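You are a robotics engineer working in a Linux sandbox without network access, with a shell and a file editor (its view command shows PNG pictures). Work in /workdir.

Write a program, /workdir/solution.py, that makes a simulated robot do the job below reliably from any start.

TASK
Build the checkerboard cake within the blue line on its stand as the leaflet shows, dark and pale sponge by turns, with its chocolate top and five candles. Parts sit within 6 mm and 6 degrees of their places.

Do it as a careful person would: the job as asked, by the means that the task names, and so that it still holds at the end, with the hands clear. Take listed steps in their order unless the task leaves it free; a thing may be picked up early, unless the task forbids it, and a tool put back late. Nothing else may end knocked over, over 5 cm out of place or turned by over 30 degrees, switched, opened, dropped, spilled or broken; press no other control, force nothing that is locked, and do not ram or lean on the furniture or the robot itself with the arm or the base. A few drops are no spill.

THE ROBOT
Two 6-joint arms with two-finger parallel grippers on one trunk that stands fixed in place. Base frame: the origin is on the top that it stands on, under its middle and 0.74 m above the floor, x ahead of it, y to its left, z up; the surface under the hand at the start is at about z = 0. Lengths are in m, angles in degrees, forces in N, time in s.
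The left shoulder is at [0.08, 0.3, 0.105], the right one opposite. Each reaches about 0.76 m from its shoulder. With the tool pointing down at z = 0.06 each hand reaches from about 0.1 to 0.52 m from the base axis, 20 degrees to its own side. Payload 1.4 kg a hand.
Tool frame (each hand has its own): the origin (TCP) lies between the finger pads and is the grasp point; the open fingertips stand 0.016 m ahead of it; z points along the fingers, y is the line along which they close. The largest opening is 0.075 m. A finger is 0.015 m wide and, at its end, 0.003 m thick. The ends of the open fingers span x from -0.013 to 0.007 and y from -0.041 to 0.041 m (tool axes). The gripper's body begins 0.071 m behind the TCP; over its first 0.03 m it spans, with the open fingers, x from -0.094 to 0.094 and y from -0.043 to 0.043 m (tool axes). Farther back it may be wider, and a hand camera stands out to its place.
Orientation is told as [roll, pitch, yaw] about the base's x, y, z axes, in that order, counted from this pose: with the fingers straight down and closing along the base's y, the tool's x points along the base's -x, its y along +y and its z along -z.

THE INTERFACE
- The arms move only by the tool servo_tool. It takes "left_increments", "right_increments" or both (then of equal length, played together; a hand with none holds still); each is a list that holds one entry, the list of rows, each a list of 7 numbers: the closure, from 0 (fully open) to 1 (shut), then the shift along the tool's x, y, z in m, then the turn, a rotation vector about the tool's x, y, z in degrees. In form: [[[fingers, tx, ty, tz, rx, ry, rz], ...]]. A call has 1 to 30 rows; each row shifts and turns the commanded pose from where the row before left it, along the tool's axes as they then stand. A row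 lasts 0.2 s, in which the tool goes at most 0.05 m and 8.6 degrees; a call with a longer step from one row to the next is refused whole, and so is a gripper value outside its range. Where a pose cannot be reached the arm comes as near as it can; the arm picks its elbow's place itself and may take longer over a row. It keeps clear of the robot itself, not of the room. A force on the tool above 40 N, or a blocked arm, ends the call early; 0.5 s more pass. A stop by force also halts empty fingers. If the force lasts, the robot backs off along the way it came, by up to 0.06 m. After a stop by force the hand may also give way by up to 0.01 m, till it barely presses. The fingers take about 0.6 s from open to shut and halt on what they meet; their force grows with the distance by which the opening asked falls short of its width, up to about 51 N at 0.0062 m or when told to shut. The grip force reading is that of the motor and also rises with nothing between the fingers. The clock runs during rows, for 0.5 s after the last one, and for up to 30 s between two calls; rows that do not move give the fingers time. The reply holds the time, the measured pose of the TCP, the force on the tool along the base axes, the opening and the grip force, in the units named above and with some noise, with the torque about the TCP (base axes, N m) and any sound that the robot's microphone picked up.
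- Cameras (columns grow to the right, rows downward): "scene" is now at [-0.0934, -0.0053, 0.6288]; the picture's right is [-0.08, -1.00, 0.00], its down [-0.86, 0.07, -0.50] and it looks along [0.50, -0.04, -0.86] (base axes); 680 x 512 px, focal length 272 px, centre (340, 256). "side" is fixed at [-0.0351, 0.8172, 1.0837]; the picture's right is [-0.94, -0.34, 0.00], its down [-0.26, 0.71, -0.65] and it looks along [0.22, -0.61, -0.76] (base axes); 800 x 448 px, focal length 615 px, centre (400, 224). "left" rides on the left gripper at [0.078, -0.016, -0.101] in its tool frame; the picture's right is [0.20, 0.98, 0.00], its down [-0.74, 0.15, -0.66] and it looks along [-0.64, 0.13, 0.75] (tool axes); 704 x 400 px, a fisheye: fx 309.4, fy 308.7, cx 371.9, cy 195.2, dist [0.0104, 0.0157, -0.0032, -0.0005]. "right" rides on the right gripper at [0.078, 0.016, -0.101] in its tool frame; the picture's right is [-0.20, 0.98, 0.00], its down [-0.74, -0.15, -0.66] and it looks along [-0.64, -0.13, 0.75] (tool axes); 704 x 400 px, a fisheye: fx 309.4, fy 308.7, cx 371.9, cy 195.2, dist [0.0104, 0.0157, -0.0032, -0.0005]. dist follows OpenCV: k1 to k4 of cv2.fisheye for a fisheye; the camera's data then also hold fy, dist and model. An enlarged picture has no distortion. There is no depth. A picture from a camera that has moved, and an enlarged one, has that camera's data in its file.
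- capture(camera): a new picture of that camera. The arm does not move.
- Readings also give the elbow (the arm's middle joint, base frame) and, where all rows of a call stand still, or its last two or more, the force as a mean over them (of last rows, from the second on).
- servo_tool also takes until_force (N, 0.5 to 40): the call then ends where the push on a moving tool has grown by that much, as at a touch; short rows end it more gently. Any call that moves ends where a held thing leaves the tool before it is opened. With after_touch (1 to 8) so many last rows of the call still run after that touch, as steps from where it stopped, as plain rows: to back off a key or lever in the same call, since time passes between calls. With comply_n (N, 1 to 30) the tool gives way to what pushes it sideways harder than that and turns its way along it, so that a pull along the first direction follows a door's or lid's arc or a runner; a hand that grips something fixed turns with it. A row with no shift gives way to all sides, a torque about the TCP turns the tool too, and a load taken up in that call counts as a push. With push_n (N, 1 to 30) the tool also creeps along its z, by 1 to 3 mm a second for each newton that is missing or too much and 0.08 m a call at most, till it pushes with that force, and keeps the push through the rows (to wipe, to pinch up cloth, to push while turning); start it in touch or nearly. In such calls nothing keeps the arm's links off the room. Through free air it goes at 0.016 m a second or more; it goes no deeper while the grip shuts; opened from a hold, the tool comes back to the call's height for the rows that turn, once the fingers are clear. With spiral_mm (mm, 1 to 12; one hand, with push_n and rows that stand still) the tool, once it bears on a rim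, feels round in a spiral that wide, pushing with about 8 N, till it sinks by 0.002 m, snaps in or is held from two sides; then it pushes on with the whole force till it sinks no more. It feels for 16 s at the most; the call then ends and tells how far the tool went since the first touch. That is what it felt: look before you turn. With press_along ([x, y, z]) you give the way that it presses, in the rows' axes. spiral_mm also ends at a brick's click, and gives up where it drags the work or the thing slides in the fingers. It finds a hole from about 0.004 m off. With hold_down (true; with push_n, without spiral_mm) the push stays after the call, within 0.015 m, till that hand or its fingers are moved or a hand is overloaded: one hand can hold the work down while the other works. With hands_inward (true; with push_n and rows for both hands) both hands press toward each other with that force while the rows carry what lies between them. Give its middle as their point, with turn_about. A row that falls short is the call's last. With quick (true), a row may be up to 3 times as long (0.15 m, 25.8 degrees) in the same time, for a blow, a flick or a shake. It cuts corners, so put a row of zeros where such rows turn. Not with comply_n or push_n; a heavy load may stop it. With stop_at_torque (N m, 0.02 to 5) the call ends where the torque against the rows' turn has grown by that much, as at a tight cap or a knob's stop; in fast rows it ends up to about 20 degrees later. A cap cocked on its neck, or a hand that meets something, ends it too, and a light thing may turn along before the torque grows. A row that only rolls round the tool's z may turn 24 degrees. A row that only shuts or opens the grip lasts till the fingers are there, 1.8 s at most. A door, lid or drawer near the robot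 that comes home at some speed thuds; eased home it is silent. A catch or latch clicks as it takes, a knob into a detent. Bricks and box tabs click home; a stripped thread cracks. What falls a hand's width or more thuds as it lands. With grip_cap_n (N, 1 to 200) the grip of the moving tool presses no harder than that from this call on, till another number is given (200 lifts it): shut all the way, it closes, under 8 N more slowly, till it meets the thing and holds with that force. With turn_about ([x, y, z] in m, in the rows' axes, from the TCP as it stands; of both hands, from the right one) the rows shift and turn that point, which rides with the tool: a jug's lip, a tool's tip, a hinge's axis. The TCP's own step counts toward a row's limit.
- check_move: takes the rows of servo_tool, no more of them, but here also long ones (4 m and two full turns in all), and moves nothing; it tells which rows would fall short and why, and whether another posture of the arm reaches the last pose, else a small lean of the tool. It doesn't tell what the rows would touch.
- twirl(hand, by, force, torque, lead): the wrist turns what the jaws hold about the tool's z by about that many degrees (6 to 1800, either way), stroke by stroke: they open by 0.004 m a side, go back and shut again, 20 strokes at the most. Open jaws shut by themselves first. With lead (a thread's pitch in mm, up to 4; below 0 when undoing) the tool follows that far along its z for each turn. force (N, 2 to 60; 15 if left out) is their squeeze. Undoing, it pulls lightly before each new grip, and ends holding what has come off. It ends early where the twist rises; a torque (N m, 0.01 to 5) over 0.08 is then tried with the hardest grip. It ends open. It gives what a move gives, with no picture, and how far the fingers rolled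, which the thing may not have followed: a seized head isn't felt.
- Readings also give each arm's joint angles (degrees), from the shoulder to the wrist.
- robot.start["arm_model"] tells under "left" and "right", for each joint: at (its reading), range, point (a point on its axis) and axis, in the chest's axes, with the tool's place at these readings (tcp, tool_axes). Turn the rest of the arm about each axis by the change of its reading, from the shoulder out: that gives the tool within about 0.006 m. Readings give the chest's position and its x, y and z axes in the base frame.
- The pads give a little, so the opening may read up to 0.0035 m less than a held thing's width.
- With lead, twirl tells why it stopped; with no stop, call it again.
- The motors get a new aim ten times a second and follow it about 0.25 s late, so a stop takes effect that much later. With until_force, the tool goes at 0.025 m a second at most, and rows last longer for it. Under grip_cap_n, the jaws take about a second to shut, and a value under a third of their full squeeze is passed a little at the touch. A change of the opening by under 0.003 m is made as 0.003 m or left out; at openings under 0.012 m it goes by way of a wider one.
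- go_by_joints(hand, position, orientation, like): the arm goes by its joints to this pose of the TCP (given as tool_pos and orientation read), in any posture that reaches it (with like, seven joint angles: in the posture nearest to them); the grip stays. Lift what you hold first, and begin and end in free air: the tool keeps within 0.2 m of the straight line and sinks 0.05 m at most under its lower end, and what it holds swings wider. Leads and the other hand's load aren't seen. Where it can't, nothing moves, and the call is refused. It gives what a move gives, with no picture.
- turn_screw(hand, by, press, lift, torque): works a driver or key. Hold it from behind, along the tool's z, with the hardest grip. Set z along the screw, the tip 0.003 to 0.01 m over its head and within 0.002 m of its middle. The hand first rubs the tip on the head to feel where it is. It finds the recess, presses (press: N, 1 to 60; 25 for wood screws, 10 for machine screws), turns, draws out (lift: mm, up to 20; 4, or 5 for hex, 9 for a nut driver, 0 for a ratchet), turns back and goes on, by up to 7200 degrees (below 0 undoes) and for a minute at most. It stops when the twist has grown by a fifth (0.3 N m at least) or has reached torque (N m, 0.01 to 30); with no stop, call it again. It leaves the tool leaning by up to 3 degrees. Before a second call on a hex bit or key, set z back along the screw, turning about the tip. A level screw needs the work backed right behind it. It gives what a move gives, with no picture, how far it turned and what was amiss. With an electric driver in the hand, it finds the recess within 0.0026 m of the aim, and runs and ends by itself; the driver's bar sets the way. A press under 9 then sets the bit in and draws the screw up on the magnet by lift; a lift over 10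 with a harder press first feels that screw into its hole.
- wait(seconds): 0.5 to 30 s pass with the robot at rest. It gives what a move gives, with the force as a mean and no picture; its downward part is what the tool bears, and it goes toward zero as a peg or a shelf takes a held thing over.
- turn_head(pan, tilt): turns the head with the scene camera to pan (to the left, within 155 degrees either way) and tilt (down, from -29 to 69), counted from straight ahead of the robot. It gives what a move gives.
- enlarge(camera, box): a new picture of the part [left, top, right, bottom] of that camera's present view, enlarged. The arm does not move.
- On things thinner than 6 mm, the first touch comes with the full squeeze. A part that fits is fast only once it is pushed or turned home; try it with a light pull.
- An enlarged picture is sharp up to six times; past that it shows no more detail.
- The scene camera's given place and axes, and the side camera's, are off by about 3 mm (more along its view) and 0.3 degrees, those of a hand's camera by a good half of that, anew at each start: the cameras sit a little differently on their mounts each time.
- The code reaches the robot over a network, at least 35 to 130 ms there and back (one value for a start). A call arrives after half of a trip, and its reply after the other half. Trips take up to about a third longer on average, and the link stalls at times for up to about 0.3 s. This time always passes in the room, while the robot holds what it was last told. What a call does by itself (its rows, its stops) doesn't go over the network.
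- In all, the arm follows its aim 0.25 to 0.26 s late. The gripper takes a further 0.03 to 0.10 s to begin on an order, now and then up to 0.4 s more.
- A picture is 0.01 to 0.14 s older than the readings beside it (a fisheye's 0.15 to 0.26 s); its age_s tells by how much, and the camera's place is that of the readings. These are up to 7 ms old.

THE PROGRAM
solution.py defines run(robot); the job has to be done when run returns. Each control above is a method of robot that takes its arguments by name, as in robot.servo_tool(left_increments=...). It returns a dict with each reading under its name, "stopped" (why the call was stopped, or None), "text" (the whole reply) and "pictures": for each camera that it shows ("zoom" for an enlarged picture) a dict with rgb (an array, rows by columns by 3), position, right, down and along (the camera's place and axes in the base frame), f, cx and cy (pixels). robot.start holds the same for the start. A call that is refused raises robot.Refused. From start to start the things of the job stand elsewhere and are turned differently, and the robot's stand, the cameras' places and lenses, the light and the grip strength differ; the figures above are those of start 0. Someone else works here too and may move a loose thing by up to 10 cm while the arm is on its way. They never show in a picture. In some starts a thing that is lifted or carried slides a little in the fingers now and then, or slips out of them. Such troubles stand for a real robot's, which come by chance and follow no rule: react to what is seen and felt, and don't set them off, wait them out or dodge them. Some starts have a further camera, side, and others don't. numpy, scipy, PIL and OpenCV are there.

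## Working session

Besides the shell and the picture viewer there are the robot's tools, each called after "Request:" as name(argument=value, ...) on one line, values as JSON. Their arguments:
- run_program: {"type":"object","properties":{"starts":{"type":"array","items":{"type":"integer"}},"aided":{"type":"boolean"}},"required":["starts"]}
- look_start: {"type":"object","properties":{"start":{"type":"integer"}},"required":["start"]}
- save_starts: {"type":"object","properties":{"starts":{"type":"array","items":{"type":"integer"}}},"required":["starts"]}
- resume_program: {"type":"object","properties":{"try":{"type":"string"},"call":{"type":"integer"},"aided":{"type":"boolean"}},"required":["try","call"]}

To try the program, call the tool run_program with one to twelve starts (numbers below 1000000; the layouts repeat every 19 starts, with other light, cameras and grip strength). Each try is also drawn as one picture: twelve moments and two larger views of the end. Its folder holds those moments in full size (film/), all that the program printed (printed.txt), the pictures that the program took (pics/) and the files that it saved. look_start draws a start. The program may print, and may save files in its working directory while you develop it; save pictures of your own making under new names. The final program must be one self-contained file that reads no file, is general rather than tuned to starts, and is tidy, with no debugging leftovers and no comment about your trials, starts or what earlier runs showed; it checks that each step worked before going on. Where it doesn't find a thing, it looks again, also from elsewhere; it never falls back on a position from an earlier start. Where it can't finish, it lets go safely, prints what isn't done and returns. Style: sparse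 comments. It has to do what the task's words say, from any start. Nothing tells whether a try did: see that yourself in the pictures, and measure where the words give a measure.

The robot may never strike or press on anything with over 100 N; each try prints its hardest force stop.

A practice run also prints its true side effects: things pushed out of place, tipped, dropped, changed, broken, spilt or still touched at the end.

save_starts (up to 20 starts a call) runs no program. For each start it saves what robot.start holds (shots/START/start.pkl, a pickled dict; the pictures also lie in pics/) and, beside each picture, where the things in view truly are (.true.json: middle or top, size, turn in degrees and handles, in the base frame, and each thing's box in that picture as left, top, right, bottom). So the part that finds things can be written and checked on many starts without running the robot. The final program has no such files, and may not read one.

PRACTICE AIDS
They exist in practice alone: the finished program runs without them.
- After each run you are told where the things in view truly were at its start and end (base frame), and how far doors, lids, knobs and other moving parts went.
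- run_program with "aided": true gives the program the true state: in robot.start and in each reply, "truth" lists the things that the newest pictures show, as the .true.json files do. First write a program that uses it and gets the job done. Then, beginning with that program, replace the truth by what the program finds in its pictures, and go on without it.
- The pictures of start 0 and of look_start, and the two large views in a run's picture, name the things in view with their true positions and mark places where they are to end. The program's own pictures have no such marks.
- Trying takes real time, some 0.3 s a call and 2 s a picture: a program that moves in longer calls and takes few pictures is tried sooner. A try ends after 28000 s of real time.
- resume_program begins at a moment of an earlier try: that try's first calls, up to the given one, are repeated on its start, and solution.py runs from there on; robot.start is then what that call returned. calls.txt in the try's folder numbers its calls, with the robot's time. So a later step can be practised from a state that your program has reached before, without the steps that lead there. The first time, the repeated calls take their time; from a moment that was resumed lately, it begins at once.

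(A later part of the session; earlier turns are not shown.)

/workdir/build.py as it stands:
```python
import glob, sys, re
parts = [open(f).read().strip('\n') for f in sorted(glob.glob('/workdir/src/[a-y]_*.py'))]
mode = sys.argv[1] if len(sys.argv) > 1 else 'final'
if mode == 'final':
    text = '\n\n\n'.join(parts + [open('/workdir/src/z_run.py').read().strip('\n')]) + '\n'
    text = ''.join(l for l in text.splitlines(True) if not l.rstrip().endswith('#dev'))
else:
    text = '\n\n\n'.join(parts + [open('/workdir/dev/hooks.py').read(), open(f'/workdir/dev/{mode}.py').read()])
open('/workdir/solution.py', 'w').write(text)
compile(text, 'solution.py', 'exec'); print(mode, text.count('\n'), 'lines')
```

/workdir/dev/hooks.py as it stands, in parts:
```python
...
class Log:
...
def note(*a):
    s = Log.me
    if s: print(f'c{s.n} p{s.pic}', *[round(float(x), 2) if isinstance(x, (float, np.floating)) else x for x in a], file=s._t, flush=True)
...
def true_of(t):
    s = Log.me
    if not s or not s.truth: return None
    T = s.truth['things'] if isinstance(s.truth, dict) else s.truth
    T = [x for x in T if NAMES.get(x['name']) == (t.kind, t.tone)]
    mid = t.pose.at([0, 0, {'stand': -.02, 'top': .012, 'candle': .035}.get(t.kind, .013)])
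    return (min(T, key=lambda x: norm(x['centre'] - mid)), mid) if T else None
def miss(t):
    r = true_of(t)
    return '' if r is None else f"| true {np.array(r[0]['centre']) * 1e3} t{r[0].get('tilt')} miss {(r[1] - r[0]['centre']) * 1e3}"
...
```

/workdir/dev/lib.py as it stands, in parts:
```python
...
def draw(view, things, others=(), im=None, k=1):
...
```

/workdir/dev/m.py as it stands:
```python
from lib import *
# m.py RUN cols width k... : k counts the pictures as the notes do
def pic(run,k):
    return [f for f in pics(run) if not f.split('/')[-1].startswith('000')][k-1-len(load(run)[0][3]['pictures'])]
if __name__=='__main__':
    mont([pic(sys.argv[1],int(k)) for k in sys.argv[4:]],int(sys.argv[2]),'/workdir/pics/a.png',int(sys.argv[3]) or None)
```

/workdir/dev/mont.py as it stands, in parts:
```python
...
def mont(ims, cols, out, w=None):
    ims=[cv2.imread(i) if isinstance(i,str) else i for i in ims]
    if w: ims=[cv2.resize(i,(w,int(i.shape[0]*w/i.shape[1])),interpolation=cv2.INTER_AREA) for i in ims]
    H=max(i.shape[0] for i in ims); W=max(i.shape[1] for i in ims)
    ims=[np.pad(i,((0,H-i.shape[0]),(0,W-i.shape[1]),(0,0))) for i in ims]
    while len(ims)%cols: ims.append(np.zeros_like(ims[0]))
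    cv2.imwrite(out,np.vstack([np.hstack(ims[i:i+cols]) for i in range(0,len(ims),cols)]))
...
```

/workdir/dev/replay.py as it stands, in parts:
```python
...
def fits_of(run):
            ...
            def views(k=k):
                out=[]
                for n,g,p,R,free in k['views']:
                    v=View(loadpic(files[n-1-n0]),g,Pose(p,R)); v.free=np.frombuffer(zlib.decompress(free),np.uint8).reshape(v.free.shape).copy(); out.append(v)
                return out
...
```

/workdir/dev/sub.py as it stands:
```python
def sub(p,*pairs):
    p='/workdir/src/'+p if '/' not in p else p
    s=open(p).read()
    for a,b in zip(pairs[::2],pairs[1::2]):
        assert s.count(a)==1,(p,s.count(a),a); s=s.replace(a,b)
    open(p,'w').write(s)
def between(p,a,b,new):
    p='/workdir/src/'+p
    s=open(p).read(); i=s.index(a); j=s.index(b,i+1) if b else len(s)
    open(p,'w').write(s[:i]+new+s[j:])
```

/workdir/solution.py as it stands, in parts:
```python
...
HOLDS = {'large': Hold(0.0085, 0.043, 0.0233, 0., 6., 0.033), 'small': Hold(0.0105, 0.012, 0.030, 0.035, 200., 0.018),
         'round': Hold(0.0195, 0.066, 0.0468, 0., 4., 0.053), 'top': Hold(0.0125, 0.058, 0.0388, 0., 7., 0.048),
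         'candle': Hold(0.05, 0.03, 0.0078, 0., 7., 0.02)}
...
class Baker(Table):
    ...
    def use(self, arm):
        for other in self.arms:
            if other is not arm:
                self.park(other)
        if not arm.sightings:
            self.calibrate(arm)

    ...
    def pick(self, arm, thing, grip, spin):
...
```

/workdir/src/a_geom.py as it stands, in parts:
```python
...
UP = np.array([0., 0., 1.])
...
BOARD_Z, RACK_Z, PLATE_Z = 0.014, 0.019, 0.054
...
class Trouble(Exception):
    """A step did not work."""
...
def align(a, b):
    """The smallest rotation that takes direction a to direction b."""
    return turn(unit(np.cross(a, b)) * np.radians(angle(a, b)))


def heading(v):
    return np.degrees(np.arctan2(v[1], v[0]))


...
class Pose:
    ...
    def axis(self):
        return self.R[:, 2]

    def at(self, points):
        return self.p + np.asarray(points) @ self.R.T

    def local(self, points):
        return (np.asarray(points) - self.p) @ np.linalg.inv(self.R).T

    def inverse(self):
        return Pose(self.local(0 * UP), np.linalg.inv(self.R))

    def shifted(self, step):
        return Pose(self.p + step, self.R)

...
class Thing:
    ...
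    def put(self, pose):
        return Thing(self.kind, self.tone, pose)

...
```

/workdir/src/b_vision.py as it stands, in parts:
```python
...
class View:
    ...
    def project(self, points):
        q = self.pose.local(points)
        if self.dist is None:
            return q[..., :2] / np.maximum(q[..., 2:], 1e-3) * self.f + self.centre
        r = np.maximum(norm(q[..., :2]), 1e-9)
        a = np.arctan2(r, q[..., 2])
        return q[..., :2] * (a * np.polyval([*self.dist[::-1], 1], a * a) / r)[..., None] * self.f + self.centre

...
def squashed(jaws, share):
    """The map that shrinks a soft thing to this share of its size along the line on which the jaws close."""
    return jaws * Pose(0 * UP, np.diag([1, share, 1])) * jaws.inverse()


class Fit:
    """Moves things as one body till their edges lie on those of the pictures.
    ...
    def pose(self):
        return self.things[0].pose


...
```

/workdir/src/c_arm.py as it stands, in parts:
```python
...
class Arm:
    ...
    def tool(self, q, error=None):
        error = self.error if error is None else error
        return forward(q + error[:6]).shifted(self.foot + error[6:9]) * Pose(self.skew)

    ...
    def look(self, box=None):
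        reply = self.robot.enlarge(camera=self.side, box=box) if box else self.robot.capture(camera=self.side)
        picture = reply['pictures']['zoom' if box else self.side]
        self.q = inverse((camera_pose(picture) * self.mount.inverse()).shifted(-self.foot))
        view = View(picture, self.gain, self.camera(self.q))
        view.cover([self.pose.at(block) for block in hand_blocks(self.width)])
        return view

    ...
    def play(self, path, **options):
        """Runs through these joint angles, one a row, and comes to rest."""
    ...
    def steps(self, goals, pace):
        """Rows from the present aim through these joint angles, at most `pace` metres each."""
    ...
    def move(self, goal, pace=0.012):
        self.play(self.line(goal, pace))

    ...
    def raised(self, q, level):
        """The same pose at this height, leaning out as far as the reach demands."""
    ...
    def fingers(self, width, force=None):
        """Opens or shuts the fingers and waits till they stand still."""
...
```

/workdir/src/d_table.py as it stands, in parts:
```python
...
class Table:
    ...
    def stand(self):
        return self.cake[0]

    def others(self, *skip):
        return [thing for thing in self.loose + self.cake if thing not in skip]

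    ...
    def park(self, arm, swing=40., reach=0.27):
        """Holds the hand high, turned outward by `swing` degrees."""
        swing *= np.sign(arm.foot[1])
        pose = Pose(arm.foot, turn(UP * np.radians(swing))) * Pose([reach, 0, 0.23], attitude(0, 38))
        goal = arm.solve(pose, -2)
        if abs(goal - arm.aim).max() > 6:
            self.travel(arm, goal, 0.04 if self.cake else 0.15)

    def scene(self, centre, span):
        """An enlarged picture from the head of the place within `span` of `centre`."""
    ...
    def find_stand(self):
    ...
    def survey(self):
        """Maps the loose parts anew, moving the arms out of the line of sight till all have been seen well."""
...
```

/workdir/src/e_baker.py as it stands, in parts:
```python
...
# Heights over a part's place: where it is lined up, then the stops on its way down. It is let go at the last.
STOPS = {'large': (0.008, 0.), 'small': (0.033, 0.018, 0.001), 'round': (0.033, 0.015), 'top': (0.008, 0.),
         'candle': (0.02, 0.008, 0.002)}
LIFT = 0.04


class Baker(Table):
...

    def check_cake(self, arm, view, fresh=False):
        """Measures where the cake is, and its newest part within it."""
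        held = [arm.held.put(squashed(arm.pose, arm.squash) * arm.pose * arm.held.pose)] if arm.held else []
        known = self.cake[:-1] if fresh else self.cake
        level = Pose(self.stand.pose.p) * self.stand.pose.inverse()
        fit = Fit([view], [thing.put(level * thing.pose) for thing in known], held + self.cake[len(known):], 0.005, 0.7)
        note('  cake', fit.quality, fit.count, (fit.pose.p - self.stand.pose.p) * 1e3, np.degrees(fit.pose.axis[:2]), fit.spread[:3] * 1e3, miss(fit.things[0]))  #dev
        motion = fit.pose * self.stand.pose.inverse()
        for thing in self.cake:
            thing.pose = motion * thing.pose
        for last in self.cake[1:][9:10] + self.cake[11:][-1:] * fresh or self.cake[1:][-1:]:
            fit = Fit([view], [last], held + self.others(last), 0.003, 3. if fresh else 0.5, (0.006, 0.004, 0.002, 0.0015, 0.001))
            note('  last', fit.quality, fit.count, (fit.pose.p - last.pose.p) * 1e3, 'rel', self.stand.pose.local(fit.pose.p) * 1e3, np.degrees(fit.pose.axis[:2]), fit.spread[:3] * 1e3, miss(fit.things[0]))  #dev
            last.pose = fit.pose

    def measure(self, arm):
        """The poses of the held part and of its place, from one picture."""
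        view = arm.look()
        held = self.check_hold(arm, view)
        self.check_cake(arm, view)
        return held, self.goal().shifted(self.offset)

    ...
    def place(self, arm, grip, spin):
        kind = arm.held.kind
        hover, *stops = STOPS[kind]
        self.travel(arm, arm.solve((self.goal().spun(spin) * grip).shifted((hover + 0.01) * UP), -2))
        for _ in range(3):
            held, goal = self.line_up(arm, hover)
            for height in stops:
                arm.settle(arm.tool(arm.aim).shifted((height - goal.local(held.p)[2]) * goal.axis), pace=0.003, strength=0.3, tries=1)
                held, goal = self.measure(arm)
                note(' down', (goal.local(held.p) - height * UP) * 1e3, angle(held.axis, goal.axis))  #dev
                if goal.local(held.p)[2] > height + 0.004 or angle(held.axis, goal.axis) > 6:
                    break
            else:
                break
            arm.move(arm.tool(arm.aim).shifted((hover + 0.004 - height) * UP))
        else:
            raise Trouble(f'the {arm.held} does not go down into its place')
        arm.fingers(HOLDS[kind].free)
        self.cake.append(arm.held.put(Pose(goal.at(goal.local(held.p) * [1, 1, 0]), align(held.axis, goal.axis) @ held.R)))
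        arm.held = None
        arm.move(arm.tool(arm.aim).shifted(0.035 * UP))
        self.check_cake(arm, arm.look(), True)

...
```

```bash
cd /workdir/dev && grep -E "^c(7[5-9]|8[0-9]) " ../runs/013_start5/notes.txt | grep -E "off|down|held" | sed -E 's/ +/ /g' | cut -c1-170; cat > t10.py <<'EOF'
from replay import *
ims=[]
for run,k in (('013_start5',46),('013_start17',49),('013_start4',50)):
    F=[(v,kw) for n,v,kw in fits_of(run) if n==k]; views,kw=F[-1]; V=views(); f=Fit(V,**kw)
    u=V[0].project(f.pose.at([0,0,.026])); x,y=np.int32(u*4)
    a=cv2.resize(V[0].rgb[...,::-1],None,fx=4,fy=4,interpolation=cv2.INTER_CUBIC)
    ims+=[im[max(y-200,0):y+200,x-280:x+280] for im in (a,draw(V[0],f.things,kw['others'],None,4))]
mont(ims[::2]+ims[1::2],3,'../pics/a.png')
EOF
python3 t10.py
```

```text
c75 p31 off [0.3 0.8 0.5] [ 0.2 0.1 -0.3 0.2 -0.2 -0.2] [-0.1 0.6 -0.7 0.6 0.2 0.1]
c76 p31 off [ 0.1 0.5 -0.7] [ 0.1 0. 0.1 -0.1 -0.1 -0.1] [-0.1 0.6 -0.8 0.6 0.1 0. ]
c77 p32 held 0.91 101.18 [0. 0. 0.1] [0.4 0. ] [0.1 0.2 0.2] 31.1 1.0 | true [ 417. -268. 98.] t1 miss [0.8 5.7 1.9]
c78 p32 off [ 0.3 -0.6 4. ] [-0.1 -0.4 -0.4 0.4 -0.1 0. ] [-0. 0.6 -0.8 0.6 0.1 -0. ]
c79 p33 held 0.86 95.69 [-0. -0. -0.1] [0.1 0. ] [0.1 0.2 0.2] 31.1 1.0 | true [ 417. -269. 89.] t1 miss [0.7 6. 1.6]
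c79 p33 down [-0.3 -0.4 4.6] 0.57
c81 p34 held 0.92 101.67 [-0. 0.1 0.1] [ 0.3 -0.1] [0.1 0.2 0.2] 31.1 1.0 | true [ 416. -269. 104.] t1 miss [0.8 5.8 2. ]
c82 p34 off [-0.2 -1.3 1.1] [-0.2 -0. -0.2 0.3 -0. 0.2] [-0. 0.6 -0.8 0.6 0.1 -0. ]
c83 p34 off [-0.2 0.4 0.3] [-0. -0.1 0. 0. 0.1 -0.1] [-0.1 0.6 -0.9 0.7 0.1 0.1]
c84 p35 held 0.95 105.27 [0. 0. 0.] [ 0.1 -0.1] [0.1 0.2 0.2] 31.1 1.0 | true [ 417. -268. 100.] t1 miss [0.2 5.5 1.2]
c85 p35 off [-0. -0.2 3. ] [-0. -0.2 -0.4 0.5 0. 0. ] [-0.1 0.6 -0.9 0.7 0.1 0. ]
c86 p36 held 0.76 84.31 [-0.1 -0.1 -0. ] [ 0.1 -0.2] [0.1 0.2 0.2] 31.1 1.0 | true [ 416. -269. 87.] t1 miss [1.6 5.8 1.7]
c86 p36 down [-0.5 -1.1 2.5] 0.23
c87 p36 off [ 0.1 -0.5 3.5] [-0.1 -0.4 -0.2 0.3 0. 0.1] [-0.1 0.6 -0.9 0.7 0.1 0. ]
c88 p37 held 0.76 54.76 [ 0.1 0.1 -0. ] [-0.3 -0.1] [0.2 0.3 0.2] 31.1 1.0 | true [ 416. -269. 68.] t1 miss [1.3 5.8 1.6]
c88 p37 down [-0.8 -1.1 0.4] 0.55
```

View /workdir/pics/a.png

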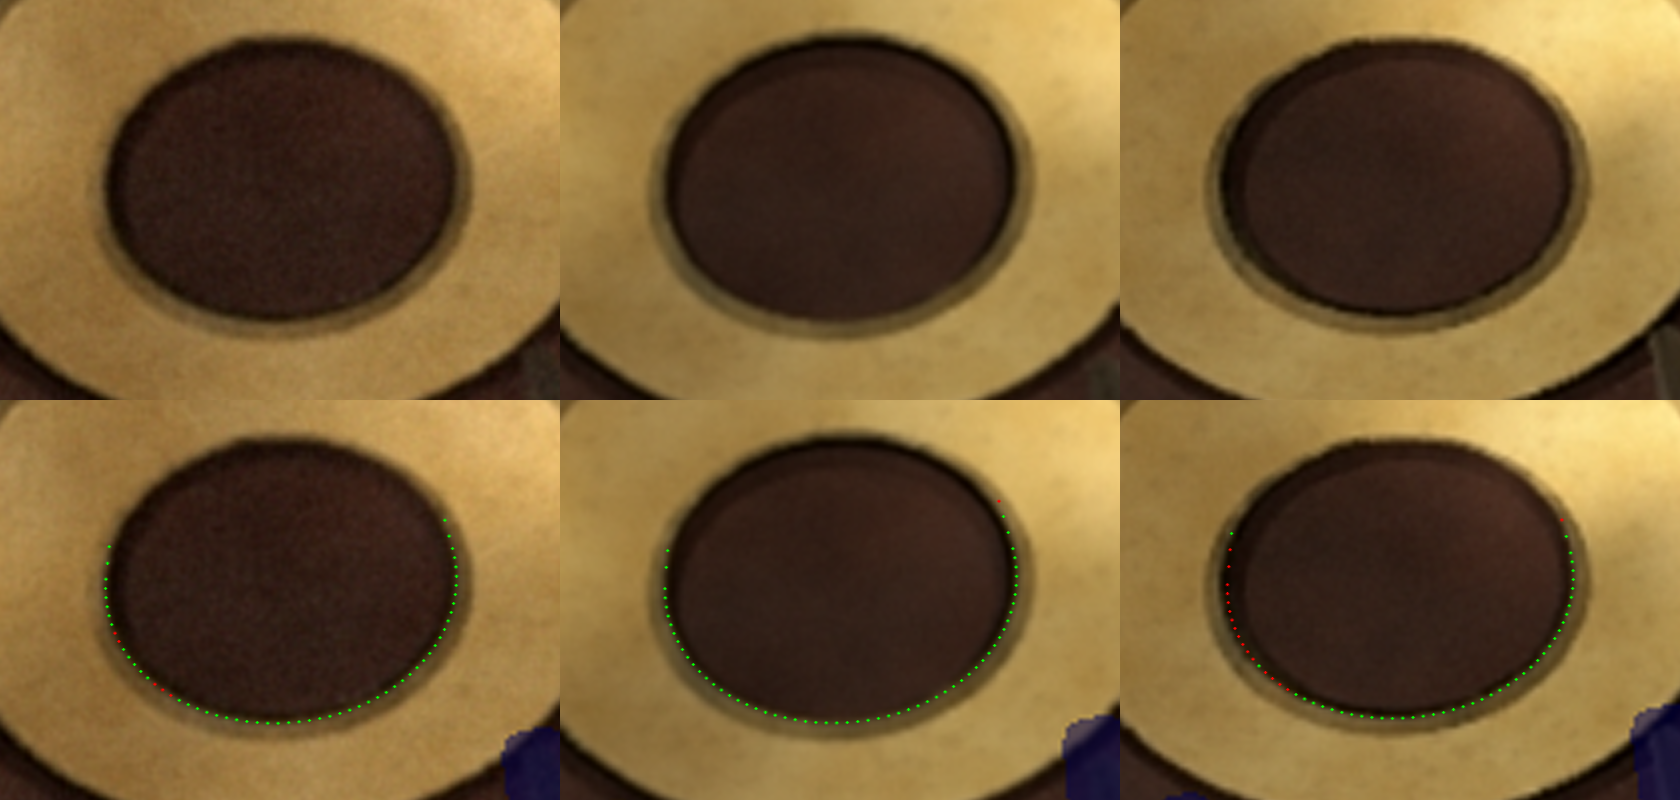

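```bash
cd /workdir/dev && cat > /tmp/e3.py <<'EOF'
import sys; sys.path.insert(0,'/workdir/dev')
from sub import *
between('e_baker.py','    def check_cake(','    def measure(','''    def check_cake(self, view, hiding):
        """Measures where the cake is, and within it the part that takes the next one."""
        outer = [thing for thing in self.cake if thing.kind in ('stand', 'large', 'top')]
        level = Pose(self.stand.pose.p) * self.stand.pose.inverse()
        inner = [thing.put(level * thing.pose) for thing in self.cake if thing not in outer]
        fit = Fit([view], [thing.put(level * thing.pose) for thing in outer], hiding + inner, 0.005, 0.7)
        note('  cake', fit.quality, fit.count, (fit.pose.p - self.stand.pose.p) * 1e3, np.degrees(fit.pose.axis[:2]), fit.spread[:3] * 1e3, miss(fit.things[0]))  #dev
        if fit.quality < 0.4 or fit.count < 15:
            raise Trouble('the cake is not where it was')
        motion = fit.pose * self.stand.pose.inverse()
        for thing in self.cake:
            thing.pose = motion * thing.pose

    def check_last(self, view, hiding):
        last = self.cake[:11][-1]
        if last.kind in ('large', 'small', 'top'):
            fit = Fit([view], [last], hiding + self.others(last), np.array([0.002, 0.002, 1e-5]), 0.01, FINE)
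            note('  last', fit.quality, fit.count, (fit.pose.p - last.pose.p) * 1e3, 'rel', self.stand.pose.local(fit.pose.p) * 1e3, heading(fit.pose.R[:, 0]), fit.spread[:3] * 1e3, miss(fit.things[0]))  #dev
            if fit.quality > 0.4:
                last.pose = fit.pose

    def seat(self, view, thing):
        """Adds the thing to the cake if the picture shows it in its place."""
        self.check_cake(view, [thing])
        goal = self.goal()
        nested = thing.kind in ('small', 'round', 'candle')
        guess = Pose(goal.p if nested else goal.at(goal.local(thing.pose.p) * [1, 1, 0]), align(thing.pose.axis, goal.axis) @ thing.pose.R)
        fit = Fit([view], [thing.put(guess)], self.others(thing), np.array([0.0002, 0.0002, 0.005]) if nested else 0.004, 3.)
        off = goal.local(fit.pose.p)
        note('  seat', fit.quality, fit.count, off * 1e3, np.degrees(goal.R.T @ fit.pose.axis)[:2], fit.spread[:3] * 1e3, miss(fit.things[0]))  #dev
        self.cake.append(thing.put(Pose(goal.at(off * [1, 1, 0]), align(fit.pose.axis, goal.axis) @ fit.pose.R)))
        self.check_last(view, [])

''')
sub('e_baker.py','''        self.check_cake(arm, view)
        return held, self''','''        hiding = [arm.held.put(squashed(arm.pose, arm.squash) * held)]
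        self.check_cake(view, hiding)
        self.check_last(view, hiding)
        return held, self''',
'''        self.cake.append(arm.held.put(Pose(goal.at(goal.local(held.p) * [1, 1, 0]), align(held.axis, goal.axis) @ held.R)))
        arm.held = None
''','''        thing, arm.held = arm.held.put(held), None
''','self.check_cake(arm, arm.look(), True)','self.seat(arm.look(), thing)',
"'small': (0.033, 0.018, 0.001), 'round': (0.033, 0.015)","'small': (0.033, 0.014, 0.), 'round': (0.033, 0.014)",
"'candle': (0.02, 0.008, 0.002)}","'candle': (0.02, 0.004, 0.001)}",
"height + 0.004 or","height + 0.006 or","LIFT = 0.04","LIFT = 0.04\nFINE = (0.004, 0.002, 0.0015, 0.001)")
EOF
python3 /tmp/e3.py; cd .. && python3 build.py x_layer
```

```text
x_layer 1122 lines
```

Request:
run_program(starts=[0,5], aided=true)

```text
start 0: the program ran to its end; ended at 74 s after 38 calls; force stops 0; side effects: none; picture: runs/014_start0/film.png
truly, at the start (base frame, m): cake stand middle [0.417, -0.07, 0.034], turned -90.0 degrees; chocolate sponge round middle [0.312, -0.23, 0.027], turned -90.0 degrees; small vanilla sponge ring middle [0.241, -0.476, 0.027], turned 3.0 degrees; large chocolate sponge ring middle [0.454, 0.29, 0.027], turned -90.0 degrees; vanilla sponge round middle [0.397, -0.253, 0.027], turned 139.0 degrees; small chocolate sponge ring middle [0.22, -0.331, 0.027], turned 63.0 degrees; large vanilla sponge ring middle [0.29, 0.29, 0.027], turned -90.0 degrees; chocolate sponge round middle [0.479, -0.214, 0.027], turned 159.0 degrees; small vanilla sponge ring middle [0.292, 0.13, 0.027], turned -90.0 degrees; large chocolate sponge ring middle [0.452, 0.125, 0.027], turned -90.0 degrees; chocolate cake top middle [0.442, -0.4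, 0.026], turned -90.0 degrees; birthday candle middle [0.244, 0.01, 0.054], turned -90.0 degrees; birthday candle middle [0.244, -0.035, 0.054], turned -90.0 degrees; birthday candle middle [0.244, -0.08, 0.054], turned -90.0 degrees; birthday candle middle [0.244, -0.125, 0.054], turned -90.0 degrees; birthday candle middle [0.244, -0.17, 0.054], turned -90.0 degrees
truly, at the end (base frame, m): cake stand middle [0.417, -0.07, 0.034], turned -90.0 degrees; chocolate sponge round middle [0.312, -0.23, 0.027], turned -90.0 degrees; small vanilla sponge ring middle [0.241, -0.476, 0.027], turned 3.0 degrees; large chocolate sponge ring middle [0.449, 0.29, 0.027], turned -92.0 degrees; vanilla sponge round middle [0.397, -0.253, 0.027], turned 139.0 degrees; small chocolate sponge ring middle [0.22, -0.331, 0.027], turned 63.0 degrees; large vanilla sponge ring middle [0.29, 0.29, 0.027], turned -90.0 degrees; chocolate sponge round middle [0.479, -0.214, 0.027], turned 158.0 degrees; small vanilla sponge ring middle [0.292, 0.13, 0.027], turned -90.0 degrees; large chocolate sponge ring middle [0.452, 0.125, 0.027], turned -90.0 degrees; chocolate cake top middle [0.442, -0.4, 0.026], turned -90.0 degrees; birthday candle middle [0.244, 0.01, 0.054], turned -90.0 degrees; birthday candle middle [0.244, -0.035, 0.054], turned -90.0 degrees; birthday candle middle [0.244, -0.08, 0.054], turned -90.0 degrees; birthday candle middle [0.244, -0.125, 0.054], turned -90.0 degrees; birthday candle middle [0.244, -0.17, 0.054], turned -90.0 degrees
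the left arm was stopped: stopped in row 6 (left hand): the held thing left the tool; the commanded pose is now the measured one

start 5: the program ran to its end; ended at 74 s after 38 calls; force stops 0; side effects: sponge large2 is still touched; picture: runs/014_start5/film.png
truly, at the start (base frame, m): cake stand middle [0.417, -0.27, 0.034], turned -90.0 degrees; chocolate sponge round middle [0.312, -0.43, 0.027], turned -90.0 degrees; small vanilla sponge ring middle [0.254, -0.676, 0.027], turned -161.0 degrees; large chocolate sponge ring middle [0.454, 0.09, 0.027], turned -90.0 degrees; vanilla sponge round middle [0.397, -0.43, 0.027], turned -90.0 degrees; small chocolate sponge ring middle [0.164, -0.53, 0.013], turned 160.0 degrees; large vanilla sponge ring middle [0.29, 0.09, 0.027], turned -90.0 degrees; chocolate sponge round middle [0.482, -0.43, 0.027], turned -90.0 degrees; small vanilla sponge ring middle [0.292, -0.07, 0.027], turned -90.0 degrees; large chocolate sponge ring middle [0.452, -0.075, 0.027], turned -90.0 degrees; chocolate cake top middle [0.442, -0.6, 0.026], turned -90.0 degrees; birthday candle middle [0.244, -0.19, 0.054], turned -90.0 degrees; birthday candle middle [0.244, -0.235, 0.054], turned -90.0 degrees; birthday candle middle [0.244, -0.28, 0.054], turned -90.0 degrees; birthday candle middle [0.244, -0.325, 0.054], turned -90.0 degrees; birthday candle middle [0.244, -0.37, 0.054], turned -90.0 degrees
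truly, at the end (base frame, m): cake stand middle [0.414, -0.284, 0.034], turned -88.0 degrees; chocolate sponge round middle [0.312, -0.43, 0.027], turned -90.0 degrees; small vanilla sponge ring middle [0.254, -0.676, 0.027], turned -161.0 degrees; large chocolate sponge ring middle [0.454, 0.09, 0.027], turned -90.0 degrees; vanilla sponge round middle [0.397, -0.43, 0.027], turned -90.0 degrees; small chocolate sponge ring middle [0.164, -0.53, 0.013], turned 160.0 degrees; large vanilla sponge ring middle [0.29, 0.09, 0.027], turned -90.0 degrees; chocolate sponge round middle [0.482, -0.43, 0.027], turned -90.0 degrees; small vanilla sponge ring middle [0.292, -0.07, 0.027], turned -90.0 degrees; large chocolate sponge ring middle [0.451, -0.172, 0.086], turned 29.0 degrees; chocolate cake top middle [0.442, -0.6, 0.026], turned -90.0 degrees; birthday candle middle [0.244, -0.19, 0.054], turned -90.0 degrees; birthday candle middle [0.244, -0.235, 0.054], turned -90.0 degrees; birthday candle middle [0.244, -0.28, 0.054], turned -90.0 degrees; birthday candle middle [0.244, -0.325, 0.054], turned -90.0 degrees; birthday candle middle [0.244, -0.37, 0.054], turned -90.0 degrees
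the dark large ring is not seen in the hand
```

```bash
cd /workdir/dev && for r in 014_start0 014_start5; do tail -n 12 ../runs/$r/notes.txt | sed -E 's/ +/ /g' | cut -c1-190; tail -n 6 ../runs/$r/calls.txt | cut -c1-200; done; python3 m.py 014_start5 2 800 17 18 19 20
```

```text
c27 p15 learn pale round 0.72 75.89 [-2.2 -5. 3.7] [-3.7 -2.9]
c29 p16 learn dark large ring 0.98 169.0 [ 0.4 -0.2 0.9] [0.3 0.1]
c29 p16 learn dark large ring 0.99 190.0 [-0.2 0.4 1. ] [ 0.3 -0.3]
c29 p16 calibrated left [-0.5 0.2 -0.8 0.3 2. -0.5 -2.4 -1.6 -0. -0. -0.5 -0.7 -0. 0. 0. ]
c31 p17 locate dark large ring 0.99 152.0 [1.3 0.7 0.2] [ 0.2 -0.1] [0.2 0.1 0.1] | true [454. 290. 27.] t0 miss [-1.4 0.8 0.2]
c32 p17 off [-0.2 0.2 -0.3] [ 0.1 -0. 0.1 -0.1 -0.1 -0.1] [0. 0. 0. 0. 0. 0.]
c33 p18 locate dark large ring 0.96 146.02 [ 0. -0. -0.] [ 0.3 -0.2] [0.1 0.1 0.1] | true [454. 290. 27.] t0 miss [-1.4 0.8 0.1]
c34 p18 off [ 0.1 -0.5 0.5] [-0.1 -0. -0.1 0.1 0.2 0.1] [ 0. -0. 0. -0. -0.1 -0. ]
c35 p19 locate dark large ring 0.99 135.0 [ 0.3 -0.7 0.1] [ 0.3 -0.2] [0.1 0.1 0.1] | true [454. 290. 27.] t0 miss [-1.1 0.1 0.2]
c37 p19 gripped 21.1 3.3
c38 p19 TEXT stopped in row 6 (left hand): the held thing left the tool; the commanded pose is now the measured one []
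c38 p19 TROUBLE the left arm was stopped: stopped in row 6 (left hand): the held thing left the tool; the commanded pose is now the measured one
33 63.2 s capture
34 66.7 s servo_tool
35 66.8 s capture
36 69.9 s servo_tool
37 71.2 s servo_tool
38 74.3 s servo_tool
c26 p15 learn pale large ring 0.87 156.0 [ 0.3 -0.1 2.2] [ 0.2 -0.8]
c26 p15 calibrated right [ 0.5 0.5 -1.5 -0.7 0.6 -0.8 -7. 0.1 0.7 0.3 -1.1 -1.7 -0. 0. 0. ]
c28 p16 locate dark large ring 0.98 168.0 [0.3 1.3 1.2] [0.2 0.1] [0.1 0.1 0.2] | true [452. -75. 27.] t0 miss [-1.1 5.3 1.2]
c29 p16 off [ 0.8 -0.4 1.7] [-0.1 0.2 -0.7 0.5 -0. 0.1] [0. 0. 0. 0. 0. 0.]
c30 p17 locate dark large ring 0.97 162.64 [0.2 0.2 0. ] [0.2 0.1] [0.1 0.1 0.1] | true [452. -75. 27.] t0 miss [-0.9 5.5 1.2]
c31 p17 off [ 0. -0.1 -0.1] [-0. -0.1 0.2 -0.2 0.1 0.1] [-0. 0.1 -0.3 0.2 -0. 0. ]
c32 p18 locate dark large ring 0.96 141.73 [0. 0.9 0.1] [0.3 0.1] [0.1 0.1 0.1] | true [452. -75. 27.] t0 miss [-0.9 6.4 1.3]
c34 p18 gripped 21.3 2.7
c36 p19 held 0.98 124.0 [-3.2 0.2 2.5] [ 1.8 -0.5] [0.2 0.2 0.3] 21.3 0.9 | true [453. -74. 49.] t2 miss [0.1 5.5 1.3]
c36 p19 skew [0. 0.6 0. ]
c38 p20 held 0.03 4.0 [0.2 0.2 0.1] [-0.2 -6.9] [1.5 1.4 1.3] 20.7 0.9 | true [ 451. -172. 86.] t99 miss [-32.4 -66.7 1.9]
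c38 p20 TROUBLE the dark large ring is not seen in the hand
33 66.7 s servo_tool
34 68.2 s servo_tool
35 70.0 s servo_tool
36 70.0 s capture
37 74.3 s servo_tool
38 74.3 s capture
```

View /workdir/pics/a.png

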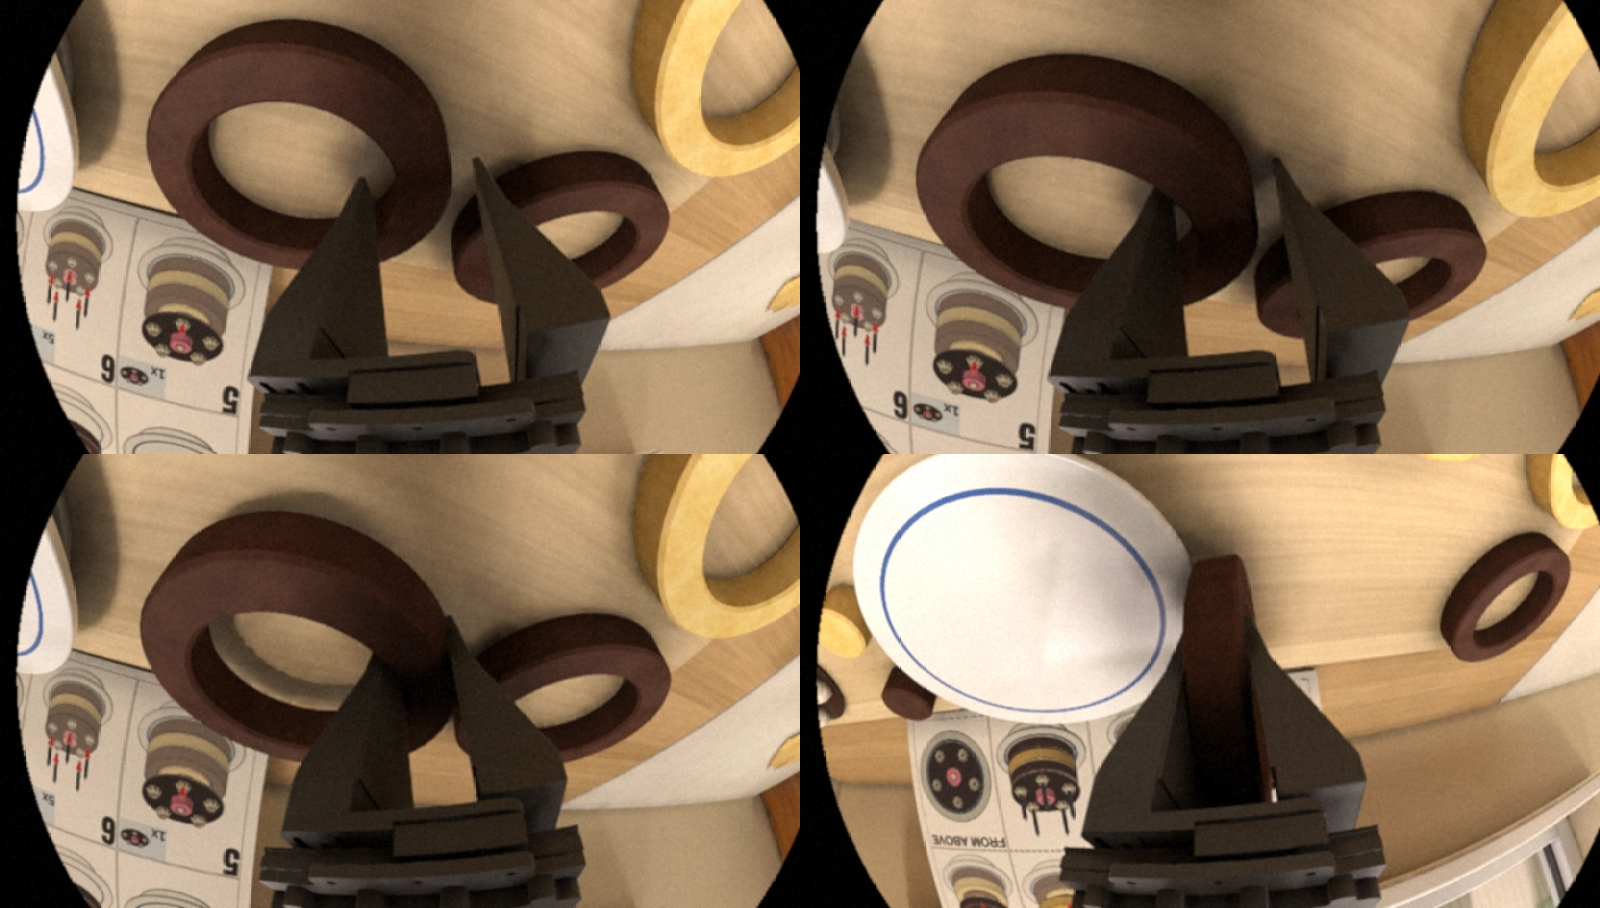

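```bash
cd /workdir/dev && grep -h -A1 "gripped" ../runs/013_*/notes.txt | grep -v "^--" | sed -E 's/ +/ /g' | cut -c1-70 | paste - - | cut -c1-120; cat > x_carry.py <<'EOF'
def run(robot):
    robot = Log(robot)
    b = Baker(robot)
    b.find_stand(); b.survey()
    rings = sorted([t for t in b.loose if t.kind == 'large'], key=lambda t: (t.tone, t.pose.p[1]))
    arm = b.arms[1]; b.use(arm)
    def state(t):
        r = true_of(t)[0]; return np.r_[arm.pose.local(r['centre']) * 1e3, r['tilt'], arm.width * 1e3, Log.me.last['left_grip_force']]
    for cycle in range(3):
        for ring, cap in zip(rings, (8., 6., 10.)):
            HOLDS['large'] = HOLDS['large']._replace(force=cap)
            b.arms = b.arms[::-1]; other = b.arms[1]; b.arms = [arm]
            plan = b.plan(ring, ring.pose); b.arms = [other, arm]
            if not plan: note('noplan'); continue
            _, _, grip, spin, _ = plan
            try:
                b.pick(arm, ring, grip, spin)
                home = arm.aim.copy(); S = [state(ring)]
                for k in range(4):
                    q = arm.raised(home, 0.11) + [-14 * (k % 2 == 0) * np.sign(ring.pose.p[1] - 0.1), 0, 0, 0, 0, 0]
                    arm.play(arm.steps([arm.raised(arm.aim, 0.11), q], 0.02)); S.append(state(arm.held.put(arm.pose * arm.held.pose)))
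                    if S[-1][3] > 15: break
                note('CARRY', cap, *[s - np.r_[S[0][:3], 0, 0, 0] for s in S])
                if S[-1][3] > 15: arm.look(); note('DROOP'); return
                arm.play(arm.steps([home], 0.012))
                arm.move(arm.tool(arm.aim).shifted(-0.03 * UP), 0.006)
                arm.fingers(0.036); ring.pose = arm.pose * arm.held.pose
            except Trouble as e:
                note('TROUBLE', cap, e)
                arm.fingers(0.04)
                if arm.held: ring.pose = arm.pose * arm.held.pose
            arm.held = None
            arm.move(arm.tool(arm.aim).shifted(0.05 * UP)); arm.look()
            r = true_of(ring)[0]
            if r['tilt'] > 3 or r['centre'][2] > 0.03: note('BAD LANDING', r['centre'], r['tilt']); return
            ring.pose = Pose(np.r_[r['centre'][:2], BOARD_Z])
            if ring not in b.loose: b.loose.append(ring)
    b.park(arm); b.scene(np.array([.38, b.stand.pose.p[1] + .3, .02]), .22)
EOF
cd .. && python3 build.py x_carry
```

```text
c37 p19 gripped 21.1 3.2	c39 p20 held 0.99 123.0 [1.3 0.2 0.8] [ 1.8 -1. ] [0.3 0.3 0.3] 21.1 0
c67 p29 gripped 29.4 0.1	c69 p30 held 0.99 104.0 [ 0.4 -0.9 -0.1] [ 0.9 -0.3] [0.2 0.1 0.1] 29.
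c104 p44 gripped 40.6 2.7	c106 p45 held 1.0 77.0 [-0.7 0.9 0.2] [0.8 1.2] [0.9 0.2 0.7] 40.6 0.8
c34 p18 gripped 20.8 3.2	c36 p19 held 0.98 124.0 [-3.3 2.4 3. ] [ 2.5 -0.9] [0.2 0.2 0.3] 20.8 
c63 p27 gripped 30.7 0.1	c65 p28 held 0.99 104.0 [-2.2 -0.1 0.5] [1.3 0.3] [0.2 0.1 0.2] 32.0 1
c103 p43 gripped 37.5 7.0	c105 p44 held 1.0 79.0 [-0.8 -0.8 0. ] [1.1 1.7] [0.8 0.5 0.7] 37.5 0.
c126 p52 gripped 22.0 2.2	c128 p53 held 0.94 122.86 [-1.1 -1.1 -0.1] [0.2 1.5] [0.4 0.2 0.4] 21.
c37 p19 gripped 21.1 2.6	c39 p20 held 0.99 127.11 [ 2.2 -2. 1.2] [ 3.7 -0.6] [0.3 0.2 0.3] 21.1
c63 p28 gripped 31.7 0.0	c65 p29 held 1.0 110.65 [ 0.3 0.2 -0.3] [ 1.1 -0.2] [0.2 0.1 0.1] 31.7
c101 p44 gripped 39.3 3.3	c103 p45 held 1.0 77.0 [-0.6 -0.6 0.2] [0.9 1.4] [1. 0.2 0.8] 39.3 0.8
c37 p18 gripped 20.4 3.3	c39 p19 held 0.96 121.41 [-2.4 1.1 1.1] [ 0.6 -0. ] [0.2 0.2 0.3] 20.4
c63 p28 gripped 30.8 0.0	c65 p29 held 0.9 100.53 [-1. -0.7 -0.5] [ 1. -0.3] [0.1 0.2 0.2] 30.8 
c99 p41 gripped 40.3 3.0	c101 p42 held 1.0 79.0 [-0.5 -0.1 -0.2] [1.3 0.5] [0.8 0.5 0.7] 40.3 0
c122 p49 gripped 21.3 2.6	c124 p50 held 0.96 127.0 [-1.1 -1.1 0.1] [0.3 1.1] [0.4 0.2 0.4] 21.3 
x_carry 1144 lines
```

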